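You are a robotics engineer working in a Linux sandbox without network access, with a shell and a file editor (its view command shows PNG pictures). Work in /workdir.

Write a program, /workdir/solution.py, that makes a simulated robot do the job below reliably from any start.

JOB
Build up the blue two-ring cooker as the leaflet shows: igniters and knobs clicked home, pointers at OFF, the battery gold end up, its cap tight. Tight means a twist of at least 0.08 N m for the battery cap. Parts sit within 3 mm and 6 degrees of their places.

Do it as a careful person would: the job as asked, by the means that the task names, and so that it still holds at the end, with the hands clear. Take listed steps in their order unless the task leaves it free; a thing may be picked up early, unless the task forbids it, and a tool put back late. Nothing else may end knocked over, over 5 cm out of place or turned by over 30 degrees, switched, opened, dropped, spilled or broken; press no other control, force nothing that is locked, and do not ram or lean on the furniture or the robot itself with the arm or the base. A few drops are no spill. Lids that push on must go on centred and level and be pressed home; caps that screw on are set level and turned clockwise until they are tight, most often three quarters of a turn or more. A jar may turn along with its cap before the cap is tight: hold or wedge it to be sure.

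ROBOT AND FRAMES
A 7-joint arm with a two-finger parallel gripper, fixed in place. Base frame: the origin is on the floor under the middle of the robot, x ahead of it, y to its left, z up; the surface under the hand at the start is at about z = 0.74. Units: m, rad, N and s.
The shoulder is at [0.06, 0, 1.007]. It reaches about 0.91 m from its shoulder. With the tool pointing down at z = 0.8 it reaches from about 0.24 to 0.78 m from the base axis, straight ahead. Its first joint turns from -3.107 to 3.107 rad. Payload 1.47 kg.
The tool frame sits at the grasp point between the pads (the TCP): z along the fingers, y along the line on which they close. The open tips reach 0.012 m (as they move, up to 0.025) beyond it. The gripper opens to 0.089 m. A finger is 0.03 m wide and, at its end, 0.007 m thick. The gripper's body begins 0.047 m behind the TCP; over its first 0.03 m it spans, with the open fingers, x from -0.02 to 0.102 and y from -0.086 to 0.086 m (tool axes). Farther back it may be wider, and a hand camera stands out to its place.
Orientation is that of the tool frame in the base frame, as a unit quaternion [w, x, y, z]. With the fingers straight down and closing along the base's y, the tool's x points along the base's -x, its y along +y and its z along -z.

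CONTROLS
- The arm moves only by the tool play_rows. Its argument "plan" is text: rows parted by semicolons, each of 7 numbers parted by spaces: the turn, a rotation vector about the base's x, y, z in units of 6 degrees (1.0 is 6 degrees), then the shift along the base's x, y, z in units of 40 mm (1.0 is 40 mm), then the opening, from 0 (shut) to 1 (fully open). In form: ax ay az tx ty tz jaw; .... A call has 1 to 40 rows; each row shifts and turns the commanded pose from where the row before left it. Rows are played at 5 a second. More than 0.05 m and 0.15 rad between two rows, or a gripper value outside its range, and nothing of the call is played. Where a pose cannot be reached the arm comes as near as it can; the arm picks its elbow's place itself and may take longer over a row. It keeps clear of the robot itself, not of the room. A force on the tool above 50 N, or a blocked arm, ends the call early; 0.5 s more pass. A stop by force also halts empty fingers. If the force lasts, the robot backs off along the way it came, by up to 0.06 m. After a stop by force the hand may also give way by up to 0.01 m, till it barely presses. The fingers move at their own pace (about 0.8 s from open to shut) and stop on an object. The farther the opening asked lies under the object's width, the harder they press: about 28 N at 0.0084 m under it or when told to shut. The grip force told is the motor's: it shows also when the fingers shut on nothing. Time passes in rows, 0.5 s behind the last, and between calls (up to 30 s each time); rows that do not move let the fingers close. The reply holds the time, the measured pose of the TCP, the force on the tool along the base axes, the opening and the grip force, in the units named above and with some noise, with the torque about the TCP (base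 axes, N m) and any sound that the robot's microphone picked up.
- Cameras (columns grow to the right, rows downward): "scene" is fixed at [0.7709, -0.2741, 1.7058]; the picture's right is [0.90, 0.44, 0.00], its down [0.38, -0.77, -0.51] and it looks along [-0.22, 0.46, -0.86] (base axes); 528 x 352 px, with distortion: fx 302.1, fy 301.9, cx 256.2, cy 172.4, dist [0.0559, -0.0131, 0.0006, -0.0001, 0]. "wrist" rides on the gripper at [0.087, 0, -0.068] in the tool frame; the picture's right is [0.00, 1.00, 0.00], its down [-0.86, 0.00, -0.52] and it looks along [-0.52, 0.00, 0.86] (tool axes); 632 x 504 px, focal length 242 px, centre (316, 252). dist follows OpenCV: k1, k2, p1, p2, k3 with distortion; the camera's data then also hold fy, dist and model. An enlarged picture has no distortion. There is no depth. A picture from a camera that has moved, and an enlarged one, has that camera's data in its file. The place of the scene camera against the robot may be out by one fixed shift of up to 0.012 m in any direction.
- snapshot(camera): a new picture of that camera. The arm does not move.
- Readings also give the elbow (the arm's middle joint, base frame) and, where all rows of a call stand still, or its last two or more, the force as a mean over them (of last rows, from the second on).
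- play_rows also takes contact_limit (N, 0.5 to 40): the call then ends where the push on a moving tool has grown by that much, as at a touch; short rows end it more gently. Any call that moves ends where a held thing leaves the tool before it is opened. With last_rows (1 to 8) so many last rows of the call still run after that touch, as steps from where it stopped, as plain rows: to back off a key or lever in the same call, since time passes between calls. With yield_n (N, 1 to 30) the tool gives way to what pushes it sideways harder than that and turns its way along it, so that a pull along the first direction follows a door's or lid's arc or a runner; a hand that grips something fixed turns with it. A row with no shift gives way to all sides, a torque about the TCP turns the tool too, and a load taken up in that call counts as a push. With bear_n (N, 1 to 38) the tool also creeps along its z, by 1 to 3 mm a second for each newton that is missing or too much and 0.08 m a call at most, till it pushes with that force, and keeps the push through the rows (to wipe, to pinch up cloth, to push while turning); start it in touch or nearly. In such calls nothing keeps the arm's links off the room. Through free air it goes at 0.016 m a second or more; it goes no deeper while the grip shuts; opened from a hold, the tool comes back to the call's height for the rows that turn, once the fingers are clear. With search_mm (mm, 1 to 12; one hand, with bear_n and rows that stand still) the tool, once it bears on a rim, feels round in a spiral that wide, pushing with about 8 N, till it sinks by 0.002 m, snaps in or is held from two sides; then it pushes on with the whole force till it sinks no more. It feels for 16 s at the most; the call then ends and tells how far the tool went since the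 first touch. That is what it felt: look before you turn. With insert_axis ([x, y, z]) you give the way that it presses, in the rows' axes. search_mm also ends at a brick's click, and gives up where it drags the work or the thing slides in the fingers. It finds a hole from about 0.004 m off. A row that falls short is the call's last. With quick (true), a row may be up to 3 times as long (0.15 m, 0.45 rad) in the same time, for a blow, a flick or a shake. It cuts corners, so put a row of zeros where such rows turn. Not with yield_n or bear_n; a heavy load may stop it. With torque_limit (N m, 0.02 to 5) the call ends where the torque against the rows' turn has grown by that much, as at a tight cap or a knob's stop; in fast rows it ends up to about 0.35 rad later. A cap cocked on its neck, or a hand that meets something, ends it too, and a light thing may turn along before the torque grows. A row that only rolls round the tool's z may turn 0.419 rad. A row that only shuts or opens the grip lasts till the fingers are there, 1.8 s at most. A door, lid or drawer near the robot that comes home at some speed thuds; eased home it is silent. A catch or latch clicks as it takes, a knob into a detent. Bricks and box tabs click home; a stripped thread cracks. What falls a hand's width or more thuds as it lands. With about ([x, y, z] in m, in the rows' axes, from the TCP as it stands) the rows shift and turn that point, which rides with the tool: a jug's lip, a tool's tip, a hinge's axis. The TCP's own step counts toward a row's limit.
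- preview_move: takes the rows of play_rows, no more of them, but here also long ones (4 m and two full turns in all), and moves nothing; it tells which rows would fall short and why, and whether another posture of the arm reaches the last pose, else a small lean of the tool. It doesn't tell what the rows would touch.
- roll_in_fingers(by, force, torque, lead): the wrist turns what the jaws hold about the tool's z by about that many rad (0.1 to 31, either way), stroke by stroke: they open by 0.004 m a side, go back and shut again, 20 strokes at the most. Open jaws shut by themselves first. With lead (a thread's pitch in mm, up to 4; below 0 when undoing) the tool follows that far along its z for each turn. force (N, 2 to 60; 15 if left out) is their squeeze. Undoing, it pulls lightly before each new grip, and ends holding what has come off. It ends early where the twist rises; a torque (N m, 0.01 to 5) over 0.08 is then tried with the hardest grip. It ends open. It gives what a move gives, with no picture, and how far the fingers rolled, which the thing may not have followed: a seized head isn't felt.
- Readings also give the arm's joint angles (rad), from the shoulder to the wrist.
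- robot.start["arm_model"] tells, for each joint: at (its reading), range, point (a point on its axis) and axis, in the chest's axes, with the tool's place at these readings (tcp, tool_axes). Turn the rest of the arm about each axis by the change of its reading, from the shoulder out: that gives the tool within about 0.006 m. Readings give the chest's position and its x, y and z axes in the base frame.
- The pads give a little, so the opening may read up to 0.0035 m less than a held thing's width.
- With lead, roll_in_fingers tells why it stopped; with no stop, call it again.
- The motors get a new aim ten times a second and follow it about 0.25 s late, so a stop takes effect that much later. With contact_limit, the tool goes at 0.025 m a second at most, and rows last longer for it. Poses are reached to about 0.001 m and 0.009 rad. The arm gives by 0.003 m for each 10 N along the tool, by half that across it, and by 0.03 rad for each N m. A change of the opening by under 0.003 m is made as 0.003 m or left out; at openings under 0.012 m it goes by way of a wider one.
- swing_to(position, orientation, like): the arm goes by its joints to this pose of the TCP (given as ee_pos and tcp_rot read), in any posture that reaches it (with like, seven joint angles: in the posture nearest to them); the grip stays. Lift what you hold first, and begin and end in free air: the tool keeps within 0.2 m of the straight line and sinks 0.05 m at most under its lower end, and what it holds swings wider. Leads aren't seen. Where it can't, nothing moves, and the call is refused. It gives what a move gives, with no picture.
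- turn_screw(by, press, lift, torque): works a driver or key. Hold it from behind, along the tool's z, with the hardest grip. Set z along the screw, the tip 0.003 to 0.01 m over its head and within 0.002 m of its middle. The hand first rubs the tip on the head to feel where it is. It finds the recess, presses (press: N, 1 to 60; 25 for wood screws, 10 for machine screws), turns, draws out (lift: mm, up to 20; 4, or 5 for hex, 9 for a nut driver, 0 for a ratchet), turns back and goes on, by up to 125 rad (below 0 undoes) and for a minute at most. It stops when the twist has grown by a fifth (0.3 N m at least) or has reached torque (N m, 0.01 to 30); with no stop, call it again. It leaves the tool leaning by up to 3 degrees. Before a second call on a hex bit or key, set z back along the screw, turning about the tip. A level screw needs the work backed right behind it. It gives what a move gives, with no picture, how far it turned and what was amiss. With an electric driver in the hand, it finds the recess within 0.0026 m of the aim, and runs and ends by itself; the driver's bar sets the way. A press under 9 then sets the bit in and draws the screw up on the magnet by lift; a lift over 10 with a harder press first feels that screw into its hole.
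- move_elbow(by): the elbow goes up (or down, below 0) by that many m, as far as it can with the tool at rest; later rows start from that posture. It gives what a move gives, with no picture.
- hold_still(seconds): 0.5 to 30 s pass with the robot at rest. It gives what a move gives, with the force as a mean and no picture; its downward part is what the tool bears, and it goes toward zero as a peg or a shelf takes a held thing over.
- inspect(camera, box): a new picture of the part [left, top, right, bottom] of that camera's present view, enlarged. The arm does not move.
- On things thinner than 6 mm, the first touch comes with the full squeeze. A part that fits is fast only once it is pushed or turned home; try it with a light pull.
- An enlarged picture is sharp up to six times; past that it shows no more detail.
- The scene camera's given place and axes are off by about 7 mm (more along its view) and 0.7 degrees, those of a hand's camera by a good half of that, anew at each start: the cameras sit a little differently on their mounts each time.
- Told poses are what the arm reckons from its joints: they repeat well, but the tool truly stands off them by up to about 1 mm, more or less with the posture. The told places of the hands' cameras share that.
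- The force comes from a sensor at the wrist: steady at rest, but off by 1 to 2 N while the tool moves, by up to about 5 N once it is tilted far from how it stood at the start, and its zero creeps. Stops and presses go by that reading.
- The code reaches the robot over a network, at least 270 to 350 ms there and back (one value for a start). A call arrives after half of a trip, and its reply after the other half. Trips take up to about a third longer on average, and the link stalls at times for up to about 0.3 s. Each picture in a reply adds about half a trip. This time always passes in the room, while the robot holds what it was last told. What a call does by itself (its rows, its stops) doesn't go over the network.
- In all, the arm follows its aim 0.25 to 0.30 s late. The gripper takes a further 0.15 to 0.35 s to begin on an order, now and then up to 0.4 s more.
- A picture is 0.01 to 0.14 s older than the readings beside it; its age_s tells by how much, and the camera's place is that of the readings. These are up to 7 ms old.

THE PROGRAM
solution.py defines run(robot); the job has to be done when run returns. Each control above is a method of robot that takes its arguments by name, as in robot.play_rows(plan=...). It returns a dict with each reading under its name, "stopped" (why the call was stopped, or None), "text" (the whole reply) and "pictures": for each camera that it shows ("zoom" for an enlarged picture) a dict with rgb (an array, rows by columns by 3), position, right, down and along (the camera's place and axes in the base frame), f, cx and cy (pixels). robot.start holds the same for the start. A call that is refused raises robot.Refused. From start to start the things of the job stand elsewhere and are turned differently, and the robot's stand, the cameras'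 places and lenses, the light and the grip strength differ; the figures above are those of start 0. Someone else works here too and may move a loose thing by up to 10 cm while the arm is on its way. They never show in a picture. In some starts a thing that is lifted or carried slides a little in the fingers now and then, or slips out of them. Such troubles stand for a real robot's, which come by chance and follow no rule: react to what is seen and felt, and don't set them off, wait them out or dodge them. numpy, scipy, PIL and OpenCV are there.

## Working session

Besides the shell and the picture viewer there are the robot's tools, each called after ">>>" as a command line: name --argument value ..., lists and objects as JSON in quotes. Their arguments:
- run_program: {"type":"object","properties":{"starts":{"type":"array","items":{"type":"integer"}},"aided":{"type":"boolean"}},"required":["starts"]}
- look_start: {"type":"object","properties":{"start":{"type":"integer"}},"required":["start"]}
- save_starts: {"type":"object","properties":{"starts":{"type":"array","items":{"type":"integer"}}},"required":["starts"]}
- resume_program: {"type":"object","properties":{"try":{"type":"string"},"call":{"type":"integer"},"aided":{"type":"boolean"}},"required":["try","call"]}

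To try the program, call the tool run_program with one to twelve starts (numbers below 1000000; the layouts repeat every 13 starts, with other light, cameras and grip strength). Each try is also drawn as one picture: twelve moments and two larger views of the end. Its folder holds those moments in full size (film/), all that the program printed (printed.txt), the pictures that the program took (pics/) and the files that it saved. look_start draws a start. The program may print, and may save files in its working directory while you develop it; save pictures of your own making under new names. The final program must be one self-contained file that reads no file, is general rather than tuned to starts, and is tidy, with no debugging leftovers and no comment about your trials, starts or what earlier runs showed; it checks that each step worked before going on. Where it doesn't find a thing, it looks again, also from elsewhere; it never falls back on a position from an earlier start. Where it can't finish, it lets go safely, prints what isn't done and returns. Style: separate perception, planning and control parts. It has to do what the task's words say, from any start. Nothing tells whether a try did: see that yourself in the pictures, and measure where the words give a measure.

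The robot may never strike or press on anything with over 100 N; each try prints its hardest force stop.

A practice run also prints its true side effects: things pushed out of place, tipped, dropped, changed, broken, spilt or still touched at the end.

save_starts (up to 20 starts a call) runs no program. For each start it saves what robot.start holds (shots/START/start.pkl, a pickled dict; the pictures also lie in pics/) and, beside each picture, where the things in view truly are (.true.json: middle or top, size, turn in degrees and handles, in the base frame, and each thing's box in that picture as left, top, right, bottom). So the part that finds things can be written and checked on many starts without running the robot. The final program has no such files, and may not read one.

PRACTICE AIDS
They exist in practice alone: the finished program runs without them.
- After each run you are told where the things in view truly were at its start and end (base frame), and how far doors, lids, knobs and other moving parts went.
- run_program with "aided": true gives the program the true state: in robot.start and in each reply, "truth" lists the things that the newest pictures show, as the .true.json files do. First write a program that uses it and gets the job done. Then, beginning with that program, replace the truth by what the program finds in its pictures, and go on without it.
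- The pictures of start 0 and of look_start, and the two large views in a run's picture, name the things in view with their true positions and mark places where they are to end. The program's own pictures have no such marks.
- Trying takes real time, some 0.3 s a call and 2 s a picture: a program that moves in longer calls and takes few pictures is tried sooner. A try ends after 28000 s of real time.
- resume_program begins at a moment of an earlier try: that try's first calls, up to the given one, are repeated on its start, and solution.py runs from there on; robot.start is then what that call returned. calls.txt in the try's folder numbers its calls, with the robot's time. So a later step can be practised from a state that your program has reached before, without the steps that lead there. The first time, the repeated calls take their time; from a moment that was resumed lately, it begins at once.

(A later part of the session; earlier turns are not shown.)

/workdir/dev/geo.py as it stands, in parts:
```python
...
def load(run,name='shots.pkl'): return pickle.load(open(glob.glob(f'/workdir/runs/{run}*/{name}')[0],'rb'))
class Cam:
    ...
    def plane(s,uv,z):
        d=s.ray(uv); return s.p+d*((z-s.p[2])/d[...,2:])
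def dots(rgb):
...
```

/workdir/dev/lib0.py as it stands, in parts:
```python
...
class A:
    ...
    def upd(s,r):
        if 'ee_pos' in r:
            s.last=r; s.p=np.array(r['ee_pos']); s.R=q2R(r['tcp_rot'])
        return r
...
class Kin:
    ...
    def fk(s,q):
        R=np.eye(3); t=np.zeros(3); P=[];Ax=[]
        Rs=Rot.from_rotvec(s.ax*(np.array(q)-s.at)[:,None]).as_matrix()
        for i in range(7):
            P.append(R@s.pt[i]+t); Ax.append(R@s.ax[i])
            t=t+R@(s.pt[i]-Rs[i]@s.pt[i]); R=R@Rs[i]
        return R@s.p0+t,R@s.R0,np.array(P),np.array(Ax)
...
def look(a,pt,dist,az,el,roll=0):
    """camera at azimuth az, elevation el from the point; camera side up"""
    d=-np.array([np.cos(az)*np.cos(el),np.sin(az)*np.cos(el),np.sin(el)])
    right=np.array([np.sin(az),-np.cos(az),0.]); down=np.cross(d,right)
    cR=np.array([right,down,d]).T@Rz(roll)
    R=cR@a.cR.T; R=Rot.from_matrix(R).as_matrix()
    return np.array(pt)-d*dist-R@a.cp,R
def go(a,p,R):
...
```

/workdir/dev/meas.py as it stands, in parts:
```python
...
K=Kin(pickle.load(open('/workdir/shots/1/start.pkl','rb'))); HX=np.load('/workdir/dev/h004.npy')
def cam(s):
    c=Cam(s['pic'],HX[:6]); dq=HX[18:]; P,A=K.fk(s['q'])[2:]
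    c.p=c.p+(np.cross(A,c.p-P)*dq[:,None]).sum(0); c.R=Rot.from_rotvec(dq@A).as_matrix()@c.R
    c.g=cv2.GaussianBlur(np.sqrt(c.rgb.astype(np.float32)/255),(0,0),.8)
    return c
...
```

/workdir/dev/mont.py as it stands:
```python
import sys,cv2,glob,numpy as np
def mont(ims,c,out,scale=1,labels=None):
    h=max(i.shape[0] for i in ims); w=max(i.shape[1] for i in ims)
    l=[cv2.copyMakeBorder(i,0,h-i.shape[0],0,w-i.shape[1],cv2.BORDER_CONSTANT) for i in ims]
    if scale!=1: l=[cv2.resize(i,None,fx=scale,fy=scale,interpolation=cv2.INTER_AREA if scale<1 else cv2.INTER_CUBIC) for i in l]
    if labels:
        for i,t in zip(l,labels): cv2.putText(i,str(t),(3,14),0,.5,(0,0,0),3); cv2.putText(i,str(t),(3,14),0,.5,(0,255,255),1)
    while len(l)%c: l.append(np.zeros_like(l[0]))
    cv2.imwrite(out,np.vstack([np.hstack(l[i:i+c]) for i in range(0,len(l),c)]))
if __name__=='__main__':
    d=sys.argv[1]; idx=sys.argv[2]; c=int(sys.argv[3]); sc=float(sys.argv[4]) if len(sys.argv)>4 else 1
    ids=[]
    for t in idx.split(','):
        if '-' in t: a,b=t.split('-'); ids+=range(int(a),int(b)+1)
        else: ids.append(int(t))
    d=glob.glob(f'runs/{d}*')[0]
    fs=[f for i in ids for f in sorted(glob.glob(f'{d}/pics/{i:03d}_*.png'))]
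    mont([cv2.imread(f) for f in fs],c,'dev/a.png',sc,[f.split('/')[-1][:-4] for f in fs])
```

View /workdir/dev/a.png

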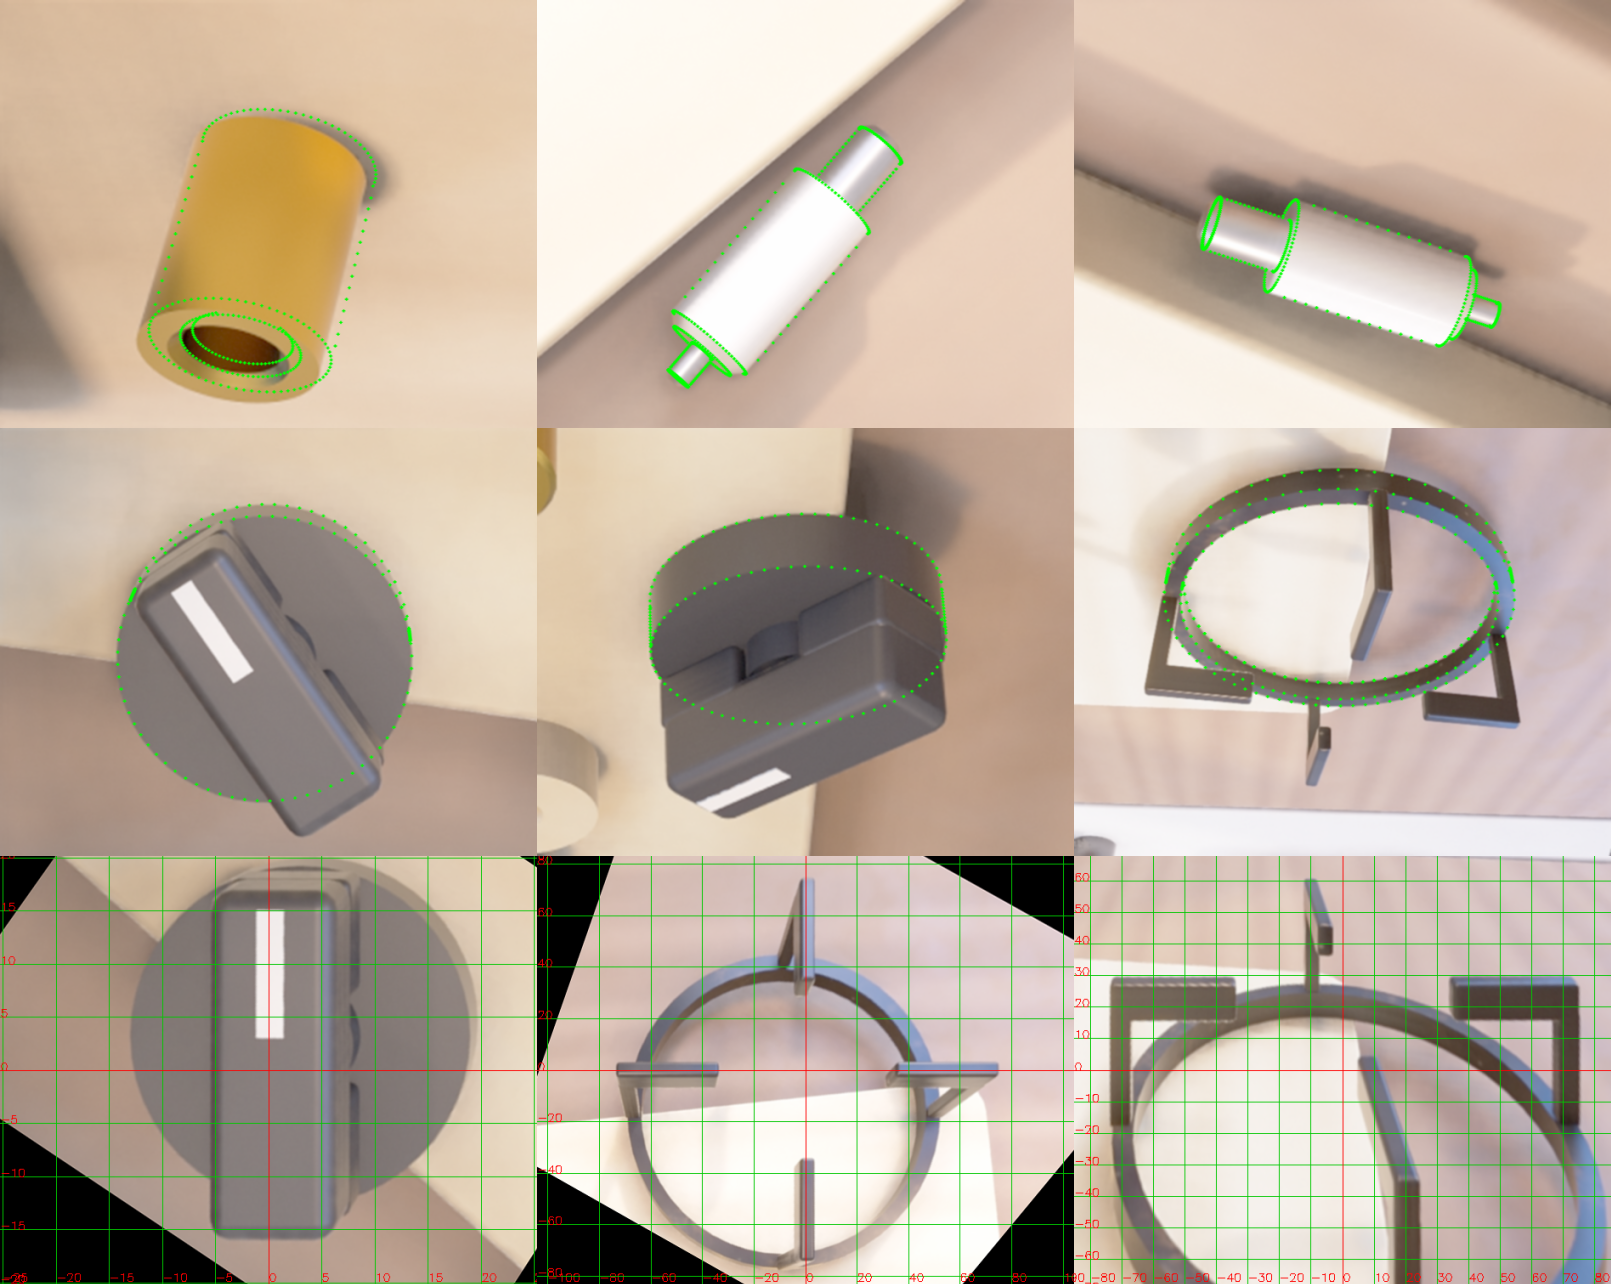

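```bash
cd /workdir; cat > dev/e6.py <<'EOF'
def run(robot):
    a=A(robot); shots=[]
    C=np.array([0.52,0.28,0.8046]); ex=np.array([.7071,-.7071,0]); ey=np.array([.7071,.7071,0]); T=C+ex*.06-ey*.1
    def z(tag):
        r=robot.inspect(camera='wrist',box=[264,190,369,274]); shots.append(dict(tag=tag,pic=r['pictures']['zoom'],p=a.p.copy(),R=a.R.copy(),q=a.last['joint angles']))
    def rows(d,n=1,hold=0,**k):
        return a.upd(robot.play_rows(plan=';'.join(['0 0 0 %f %f %f 1'%(*(np.array(d)/40),)]*n+['0 0 0 0 0 0 1']*hold),**k))
    p,R=look(a,T,.16,0,59*D); go(a,p,R); z('go')
    rows([0,0,0]); z('0')
    for i in range(5): rows([.3,0,0]); z('+x')
    for i in range(5): rows([-.3,0,0]); z('-x')
    for i in range(2): rows([0,3,0]); z('+3y')
    for i in range(2): rows([0,-3,0]); z('-3y')
    rows([0,0,20],2); rows([0,0,-20],2); z('back')
    rows([20,0,0],2); rows([-20,0,0],2); z('back')
    a.upd(robot.hold_still(seconds=2)); z('still')
    pickle.dump(dict(shots=shots,cp=a.cp,cR=a.cR),open('shots.pkl','wb'))
EOF
cat dev/lib0.py dev/e6.py > solution.py
```

```text
(no output)
```

>>> run_program --starts '[1]' --aided true

```text
start 1: the program ran to its end; ended at 44 s after 41 calls; force stops 0; side effects: none; picture: runs/008_start1/film.png
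truly, at the start (base frame, m): mixing tube middle [0.419, 0.469, 0.763], turned 104.0 degrees; large burner crown middle [0.146, 0.447, 0.761], turned -64.0 degrees; large burner cap middle [0.257, 0.426, 0.759], turned -45.0 degrees; round pan support middle [0.273, 0.625, 0.778], turned -108.0 degrees; mixing tube middle [0.701, -0.105, 0.763], turned 59.0 degrees; small burner crown middle [0.663, -0.149, 0.755], turned 36.0 degrees; small burner cap middle [0.61, 0.031, 0.759], turned -9.0 degrees; round pan support middle [0.837, 0.132, 0.779], turned -96.0 degrees; igniter battery middle [0.342, 0.24, 0.777], turned -2.0 degrees; spark igniter middle [0.233, 0.362, 0.756], turned 2.0 degrees; control knob middle [0.256, 0.281, 0.763], turned -3.0 degrees; spark igniter middle [0.518, 0.001, 0.744], turned -35.0 degrees; control knob middle [0.47, 0.047, 0.759], turned 147.0 degrees; battery cap middle [0.41, 0.069, 0.754], turned 145.0 degrees; two-ring cooker body middle [0.52, 0.28, 0.786], turned -45.0 degrees; birch plywood board middle [0.499, 0.258, 0.753], turned -45.0 degrees
truly, at the end (base frame, m): large burner crown middle [0.146, 0.447, 0.761], turned -64.0 degrees; large burner cap middle [0.257, 0.426, 0.759], turned -45.0 degrees; round pan support middle [0.273, 0.625, 0.778], turned -108.0 degrees; mixing tube middle [0.701, -0.105, 0.763], turned 59.0 degrees; small burner crown middle [0.663, -0.149, 0.755], turned 36.0 degrees; small burner cap middle [0.61, 0.031, 0.759], turned -9.0 degrees; round pan support middle [0.837, 0.132, 0.779], turned -96.0 degrees; igniter battery middle [0.342, 0.24, 0.777], turned -2.0 degrees; spark igniter middle [0.233, 0.362, 0.756], turned 2.0 degrees; control knob middle [0.256, 0.281, 0.763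], turned -3.0 degrees; spark igniter middle [0.518, 0.001, 0.744], turned -35.0 degrees; control knob middle [0.47, 0.047, 0.759], turned 147.0 degrees; battery cap middle [0.41, 0.069, 0.754], turned 145.0 degrees; two-ring cooker body middle [0.52, 0.28, 0.786], turned -45.0 degrees; birch plywood board middle [0.499, 0.258, 0.753], turned -45.0 degrees; leaflet middle [0.705, 0.502, 0.873], turned -45.0 degrees
```

```bash
cd /workdir; cat > /tmp/t.py <<'EOF'
import sys; sys.path.insert(0,"/workdir/dev")
from meas import *
import geo
np.set_printoptions(precision=2)
S=load('008')['shots']; b=None
for s in S:
    c=cam(s); im=cv2.resize(c.rgb,None,fx=.5,fy=.5,interpolation=cv2.INTER_AREA); d=sorted(dots(im),key=lambda t:-t[2])[0]; X=c.plane([d[0]*2+.5,d[1]*2+.5],.8046)
    v=np.array([s['p'],s['pic']['position'],K.fk(s['q'])[0],X])*1000
    if b is None: b=v
    print(s['tag'].ljust(6),'ee',(v-b)[0],'cam',(v-b)[1],'fk',(v-b)[2],'dot',(v-b)[3][:2])
EOF
python3 /tmp/t.py
```

```text
go     ee [0. 0. 0.] cam [0. 0. 0.] fk [0. 0. 0.] dot [0. 0.]
0      ee [ 0.  -0.1  0.2] cam [0.  0.  0.1] fk [ 0.1  -0.24  0.  ] dot [-0.04  0.01]
+x     ee [ 1.  -0.4  0.1] cam [0.8 0.  0.2] fk [ 1.87 -0.53  1.07] dot [-0.35 -0.01]
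+x     ee [ 1.1 -0.3  0.2] cam [0.8 0.  0.2] fk [ 1.87 -0.53  1.07] dot [-0.31 -0.04]
+x     ee [ 1.1 -0.3  0.2] cam [0.8 0.  0.2] fk [ 1.87 -0.53  1.07] dot [-0.31 -0.04]
+x     ee [ 1.1 -0.3  0.2] cam [0.8 0.  0.2] fk [ 1.87 -0.53  1.07] dot [-0.31 -0.04]
+x     ee [ 2.2 -0.3  0. ] cam [1.9 0.  0. ] fk [ 2.43 -1.31  0.22] dot [-0.15  0.01]
-x     ee [ 2.2 -0.2  0.1] cam [1.9 0.  0.1] fk [ 2.43 -1.31  0.22] dot [-0.18  0.01]
-x     ee [ 1.1 -0.2  0.3] cam [ 1.  -0.1  0.2] fk [ 1.87 -0.53  1.07] dot [-0.07 -0.07]
-x     ee [ 1.1 -0.2  0.2] cam [ 1.  -0.1  0.2] fk [ 1.87 -0.53  1.07] dot [-0.11 -0.06]
-x     ee [ 1.1 -0.2  0.2] cam [ 1.  -0.1  0.2] fk [ 1.87 -0.53  1.07] dot [-0.11 -0.06]
-x     ee [ 1.1 -0.3  0.2] cam [ 1.  -0.1  0.2] fk [ 1.87 -0.53  1.07] dot [-0.12 -0.05]
+3y    ee [0.6 3.1 0.1] cam [0.5 3.  0.2] fk [1.07 2.16 0.22] dot [-0.32 -0.16]
+3y    ee [0.5 6.1 0.1] cam [0.7 6.  0. ] fk [1.22 5.25 0.37] dot [-0.08 -0.1 ]
-3y    ee [0.8 3.7 0.2] cam [0.6 2.8 0.1] fk [0.84 4.08 0.38] dot [-0.08 -0.49]
-3y    ee [0.9 0.4 0.2] cam [0.6 0.9 0.2] fk [1.54 0.33 1.07] dot [-0.2  0.1]
back   ee [ 0.5 -0.1  0.6] cam [0.1 0.3 0.5] fk [ 1.24 -0.25  0.92] dot [-0.39  0.18]
back   ee [0.6 0.2 1.2] cam [0.2 0.6 0.5] fk [1.11 0.22 1.7 ] dot [-0.43  0.23]
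still  ee [0.6 0.2 0.9] cam [0.2 0.6 0.5] fk [ 1.53 -0.62  1.38] dot [-0.32  0.19]
```

```bash
cd /workdir; mkdir -p src
cat > src/00_base.py <<'EOF'
"""Builds up the two-ring cooker in the order of its leaflet.

Sections: geometry, models of the things, perception, planning, control, and the job itself.
Lengths are in metres and poses are 4 x 4 matrices; only the tables of shapes are in millimetres.
"""
from dataclasses import dataclass, field

import cv2
import numpy as np
from numpy.lib.stride_tricks import sliding_window_view
from scipy.optimize import least_squares
from scipy.spatial.transform import Rotation

MM = 0.001
DEG = np.pi / 180
X, Y, Z = np.eye(3)
TABLE_HEIGHT = 0.74


class Trouble(Exception):
    """A step did not work out; the message tells what was seen or felt."""


# ======================================================================================
# Geometry
# ======================================================================================

def turn(vector):
    return Rotation.from_rotvec(vector).as_matrix()


def turn_vector(matrix):
    return Rotation.from_matrix(matrix).as_rotvec()


def pose(position=(0, 0, 0), rotation=None):
    result = np.eye(4)
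    result[:3, 3] = position
    if rotation is not None:
        result[:3, :3] = rotation
    return result


def inverse(frame):
    return pose(-frame[:3, :3].T @ frame[:3, 3], frame[:3, :3].T)


def apply(frame, points):
    return np.asarray(points) @ frame[:3, :3].T + frame[:3, 3]


def shifted(frame, offset):
    return pose(frame[:3, 3] + offset, frame[:3, :3])


def nudge(step):
    """The pose of a step given as a shift followed by a rotation vector."""
    return pose(step[:3], turn(step[3:6]))


def unit(vector):
    return vector / (np.linalg.norm(vector, axis=-1, keepdims=True) + 1e-12)


def angle_between(a, b):
    return np.arccos(np.clip(np.sum(unit(a) * unit(b), axis=-1), -1, 1))


def level_direction(azimuth):
    return np.array([np.cos(azimuth), np.sin(azimuth), 0.0])


def shortest_turn(a, b):
    """The smallest rotation that takes direction a to direction b."""
    axis = np.cross(a, b)
    if np.linalg.norm(axis) < 1e-9:
        axis = np.cross(a, X if abs(a[0]) < 0.9 else Y)
    return turn(unit(axis) * angle_between(a, b))


def spaced(low, high, step):
    return np.linspace(low, high, max(2, int(np.ceil(abs(high - low) / step)) + 1))


def around(count):
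    return np.arange(count) * 2 * np.pi / count


def grid(*axes):
    return np.stack(np.meshgrid(*axes, indexing="ij"), -1).reshape(-1, len(axes))


def box_surface(low, high, step):
    points = grid(*[spaced(a, b, step) for a, b in zip(low, high)])
    return points[(np.isclose(points, low) | np.isclose(points, high)).any(1)]


def round_kernel(radius):
    return cv2.getStructuringElement(cv2.MORPH_ELLIPSE, (2 * radius + 1, 2 * radius + 1))


FINGERS_DOWN = np.diag([-1.0, 1.0, -1.0])


EOF
cat > src/10_models.py <<'EOF'
# ======================================================================================
# Models: the parts, the cooker and the hand
# ======================================================================================

class Shape:
    """A solid: a (radius, height) profile turned about z, with bars and painted lines on it."""

    CELL = 0.1 * MM

    def __init__(self, profile, bars=(), lines=()):
        self.profile = np.array(profile, float) * MM
        self.bars = np.array(bars, float).reshape(-1, 2, 3) * MM
        self.lines = np.concatenate([np.array(lines, float).reshape(-1, 2, 3) * MM, self._bar_edges()])
        self.radius = self.profile[:, 0].max()
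        self.height = max([self.profile[:, 1].max(), *self.bars[:, 1, 2]])
        self.middle = Z * self.height / 2
        self.size = np.hypot(2 * self.radius, self.height)
        self.grain = float(np.clip(self.size / 70, 0.4 * MM, 1.2 * MM))
        self.cloud = self._surface(self.grain)
        self.sparse = self._surface(max(2 * MM, self.size / 30))
        self._section = self._draw_section()
        self._steps = np.r_[np.arange(0.4, 2.1, 0.4) * MM, spaced(2.5 * MM, self.size, self.size / 45)]

    def _bar_edges(self):
        edges = []
        for bar in self.bars:
            corners = grid(*bar.T)
            edges += [(a, b) for i, a in enumerate(corners) for b in corners[:i] if np.sum(a != b) == 1]
        return np.array(edges).reshape(-1, 2, 3)

    def _surface(self, step):
        points = [box_surface(low, high, step) for low, high in self.bars]
        for a, b in zip(self.profile, np.roll(self.profile, -1, 0)):
            for share in np.linspace(0, 1, int(np.linalg.norm(b - a) / step) + 1, endpoint=False):
                radius, height = a + share * (b - a)
                angles = around(int(2 * np.pi * radius / step) + 1)
                points.append(np.c_[radius * np.cos(angles), radius * np.sin(angles), 0 * angles + height])
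        return np.vstack(points)

    def _draw_section(self):
        section = np.zeros((int(self.height / self.CELL) + 12, int(self.radius / self.CELL) + 6), np.uint8)
        cv2.fillPoly(section, [np.round(self.profile / self.CELL + [0, 5]).astype(np.int32)], 1)
        return cv2.erode(section, np.ones((5, 5)), borderValue=1) > 0

    def contains(self, points):
        rows, columns = self._section.shape
        row = np.clip(points[..., 2] / self.CELL + 5.5, 0, rows - 1).astype(int)
        column = np.minimum(np.hypot(points[..., 0], points[..., 1]) / self.CELL + 0.5, columns - 1).astype(int)
        inside = self._section[row, column]
        for low, high in self.bars + np.array([[0.2 * MM], [-0.2 * MM]]):
            within = np.ones_like(inside)
            for axis in range(3):
                within &= (points[..., axis] > low[axis]) & (points[..., axis] < high[axis])
            inside |= within
        return inside

    def outline(self, eye, step):
        """Points and tangents of the creases and contours that are seen from the eye."""
        points, tangents = [], []
        lines = list(self.lines)
        distance, azimuth = np.hypot(eye[0], eye[1]), np.arctan2(eye[1], eye[0])
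        for (radius, height), (next_radius, next_height) in zip(self.profile, np.roll(self.profile, -1, 0)):
            if radius == 0:
                continue
            angles = around(int(2 * np.pi * radius / step) + 4)
            points.append(np.c_[radius * np.cos(angles), radius * np.sin(angles), 0 * angles + height])
            tangents.append(np.c_[-np.sin(angles), np.cos(angles), 0 * angles])
            if next_radius == radius and next_height > height and distance > radius:
                for side in (1, -1):
                    foot = radius * level_direction(azimuth + side * np.arccos(radius / distance))
                    lines.append((foot + Z * height, foot + Z * next_height))
        for a, b in lines:
            count = int(np.linalg.norm(b - a) / step) + 1
            points.append(a + np.outer((np.arange(count) + 0.5) / count, b - a))
            tangents.append(np.tile(unit(b - a), (count, 1)))
        points, tangents = np.vstack(points), np.vstack(tangents)
        rays = unit(eye - points)
        seen = ~self.contains(points[:, None] + rays[:, None] * self._steps[:, None]).any(1)
        seen &= np.linalg.norm(np.cross(rays, tangents), axis=1) > 0.25
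        return points[seen], tangents[seen]


def crown_shape(radius):
    recess, spigot = radius - 6, radius - 7.4
    return Shape([(8.8, 0), (spigot, 0), (spigot, 6), (radius, 6), (radius, 18), (recess + 1, 18),
                  (recess, 17), (recess, 11.6), (8.8, 11.6)])


def burner_cap_shape(radius):
    spigot = radius - 6.4
    return Shape([(0, 0), (spigot, 0), (spigot, 6), (radius, 6), (radius, 13.3), (0, 14.2)])


def support_shape():
    bars = []
    for quarter in range(4):
        for bar in ([(67, -2.5, 10), (73, 2.5, 43)], [(34, -2.5, 43), (73, 2.5, 55)]):
            bars.append(np.sort(np.round(bar @ turn(Z * quarter * np.pi / 2).T, 3), axis=0))
    return Shape([(66.3, 0), (73, 0), (73, 10), (66.3, 10)], bars)


def cup_shape(radius):
    return Shape([(0, 0), (radius, 0), (radius, 12), (radius - 3.1, 12), (radius - 4.1, 11), (radius - 4.1, 0.1),
                  (4, 0.1), (4, 6.5), (2.5, 8), (0, 8)])


IGNITER_SHAPE = Shape([(0, 0), (1.7, 0), (2.5, 0.8), (2.5, 7.5), (4.5, 7.5), (4.5, 24.6), (3.5, 25.6),
                       (1.25, 25.6), (1.25, 29), (0, 29)])
TUBE_SHAPE = Shape([(5.4, 0), (8, 0), (8, 22), (5.4, 22), (4.4, 21), (4.4, 1)])
BATTERY_SHAPE = Shape([(0, 0), (7.1, 0), (7.1, 35.6), (7.1, 48.6), (2.65, 48.8), (2.65, 50), (0, 50)])
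BATTERY_CAP_SHAPE = Shape([(12.3, 0), (14.8, 0), (14.8, 24), (8.2, 24.5), (8.2, 26.7), (0, 27), (0, 22),
                           (11.2, 22), (11.2, 1)])
KNOB_SHAPE = Shape([(3.5, 0), (17, 0), (17, 7), (0, 7), (0, 6), (3.5, 6)], [[(-15.7, -5.3, 7), (15.7, 5.3, 21.8)]],
                   [[(3, side, 22), (15, side, 22)] for side in (-1.3, 1.3)]
                   + [[(end, -1.3, 22), (end, 1.3, 22)] for end in (3, 15)])
SOCKET_SHAPE = Shape([(0, 0), (6, 0), (6, 8), (3.7, 8), (2.7, 7), (2.7, 0.1), (0, 0.1)])
SPINDLE_SHAPE = Shape([(0, 0), (3, 0), (3, 11), (2, 12), (0, 12)])
WELL_SHAPE = Shape([(7.7, 0), (10.9, 0), (10.9, 12), (8.95, 12), (7.7, 10.75)])
DISC_SHAPE = Shape([(0, 0), (65, 0), (62, 3.5), (0, 3.5)])

# The cooker's frame lies on its panel midway between the spindles: x to the small ring, y to the back.
PANEL_DOTS = np.array([(-112.65, 0.8, 0.1), (-105.6, -20.9, 0.1), (56.4, 0.8, 0.1), (63.45, -20.9, 0.1)]) * MM
BURNERS = np.array([(-84.5, 121.7, 5.1), (84.5, 121.7, 5.1)]) * MM
SOCKETS = np.array([(-46.8, 121.7, 5.1), (53.8, 121.7, 5.1)]) * MM
SPINDLES = np.array([(-84.5, 0, 0), (84.5, 0, 0)]) * MM
WELL = np.array([0, 5.0, 0]) * MM
PLATE_LEVEL, BOARD_LEVEL, TABLE_LEVEL = 1.6 * MM, -52.5 * MM, -64.5 * MM
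BODY_OUTLINE = np.array([(-172, -31), (172, 205)]) * MM
BOARD_OUTLINE = np.array([(-430, -97.2), (430, 222.8)]) * MM
CUP_SHAPES = (cup_shape(26.1), cup_shape(19.1))
FIXTURES = ([(shape, at) for shape, at in zip(CUP_SHAPES, BURNERS)] + [(WELL_SHAPE, WELL)]
            + [(SOCKET_SHAPE, at) for at in SOCKETS] + [(SPINDLE_SHAPE, at) for at in SPINDLES]
            + [(DISC_SHAPE, at - Z * DISC_SHAPE.height) for at in BURNERS])


class Hand:
    """The gripper with its camera, in the tool frame."""

    OPEN = 88.8 * MM
    HALF_WIDTH = 16.5 * MM
    CORNER = 4 * MM
    THICKNESS = 6.5 * MM
    BODY = np.array([[(-28, -54, -85), (28, 54, -49)], [(-40, -52, -210), (40, 52, -85)],
                     [(-62, -21, -130), (-35, 21, -80)], [(74, -17, -110), (114, 17, -66)],
                     [(35, -8, -135), (80, 8, -92)]]) * MM

    @staticmethod
    def reach(gap):
        """How far the fingertips stand beyond the TCP; they swing on links."""
        return np.sqrt((54 * MM) ** 2 - (gap / 2 - 9.5 * MM) ** 2) - 28.9 * MM

    @classmethod
    def finger_boxes(cls, gap):
        """Plate, rib and links of both fingers."""
        inner, outer, tip = gap / 2, gap / 2 + cls.THICKNESS, cls.reach(gap)
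        right = np.array([[(-cls.HALF_WIDTH, inner, tip - 42 * MM), (cls.HALF_WIDTH, outer, tip)],
                          [(-8.5 * MM, outer, tip - 42 * MM), (8.5 * MM, outer + 6 * MM, tip - 9 * MM)],
                          [(-15 * MM, inner, -60 * MM), (15 * MM, outer + 12 * MM, tip - 40 * MM)],
                          [(-9 * MM, outer, -80 * MM), (9 * MM, outer + 46 * MM - 0.13 * gap, tip - 55 * MM)]])
        return np.concatenate([right, np.sort(right * [1, -1, 1], axis=1)])

    @classmethod
    def finger_points(cls, gap):
        """Points on the outer ends of the fingers, whose corners are rounded."""
        boxes = cls.finger_boxes(gap)
        points = np.vstack([box_surface(low, high, 3.3 * MM) for low, high in boxes[[0, 1, 4, 5]]])
        centres = np.c_[np.sign(points[:, 0]) * (cls.HALF_WIDTH - cls.CORNER), points[:, 1],
                        np.full(len(points), cls.reach(gap) - cls.CORNER)]
        corner = (abs(points[:, 0]) > abs(centres[:, 0])) & (points[:, 2] > centres[:, 2])
        points[corner] = centres[corner] + cls.CORNER * unit(points[corner] - centres[corner])
        rim = (abs(points[:, 0]) > cls.HALF_WIDTH - 1e-6) | corner | (points[:, 2] > cls.reach(gap) - 14 * MM)
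        return points[rim]

    @classmethod
    def body_points(cls, gap):
        boxes = np.concatenate([cls.BODY, cls.finger_boxes(gap)[[2, 3, 6, 7]]])
        return np.vstack([box_surface(low, high, 16 * MM) for low, high in boxes])

    @classmethod
    def hides(cls, eye, points, gap, margin):
        """Which of the points the fingers or the palm hide from the eye."""
        boxes = np.concatenate([cls.finger_boxes(gap), cls.BODY[:1]]) + np.array([[-margin], [margin]])
        rays = points - eye
        shares = (boxes[:, :, None] - eye) / np.where(abs(rays) < 1e-9, 1e-9, rays)
        enter, leave = shares.min(1).max(-1), shares.max(1).min(-1)
        return ((enter < leave) & (enter < 1) & (leave > 0)).any(0)


EOF
cat > dev/build.py <<'EOF'
import sys,glob
src=''.join(open(f).read() for f in sorted(glob.glob('/workdir/src/*.py')))
open('/workdir/dev/core.py','w').write(src)
for f in sys.argv[1:]: src+='\n\n'+open(f).read()
open('/workdir/solution.py','w').write(src.rstrip()+'\n')
compile(src,'solution.py','exec'); print('built',src.count('\n'),'lines')
EOF
python3 dev/build.py; python3 - <<'EOF'
import sys,time; sys.path.insert(0,'/workdir/dev')
t=time.time()
from core import *
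print(time.time()-t)
for s in (IGNITER_SHAPE,TUBE_SHAPE,KNOB_SHAPE,support_shape(),crown_shape(29),BATTERY_SHAPE):
    t=time.time(); p,_=s.outline(np.array([.1,.05,.25]),s.grain*3); print(len(s.cloud),len(s.sparse),len(p),round(time.time()-t,4),s.grain)
print(len(Hand.finger_points(.02)),len(Hand.body_points(.02)),[Hand.reach(g) for g in (0,.0127,.036,.062,.0888)])
EOF
```

```text
built 292 lines
0.6444942951202393
4325 254 117 0.001 0.0004337778985911136
12598 584 166 0.0008 0.0004
14409 1293 223 0.0012 0.0005769801750918134
17776 1160 665 0.007 0.0012
12893 2504 308 0.0019 0.0008675557971822272
4747 714 114 0.0007 0.0007425328962684524
440 706 [np.float64(0.02425778400196908), np.float64(0.025008046709188044), np.float64(0.024426822519253853), np.float64(0.02063534091938805), np.float64(0.01230667421668485)]
```

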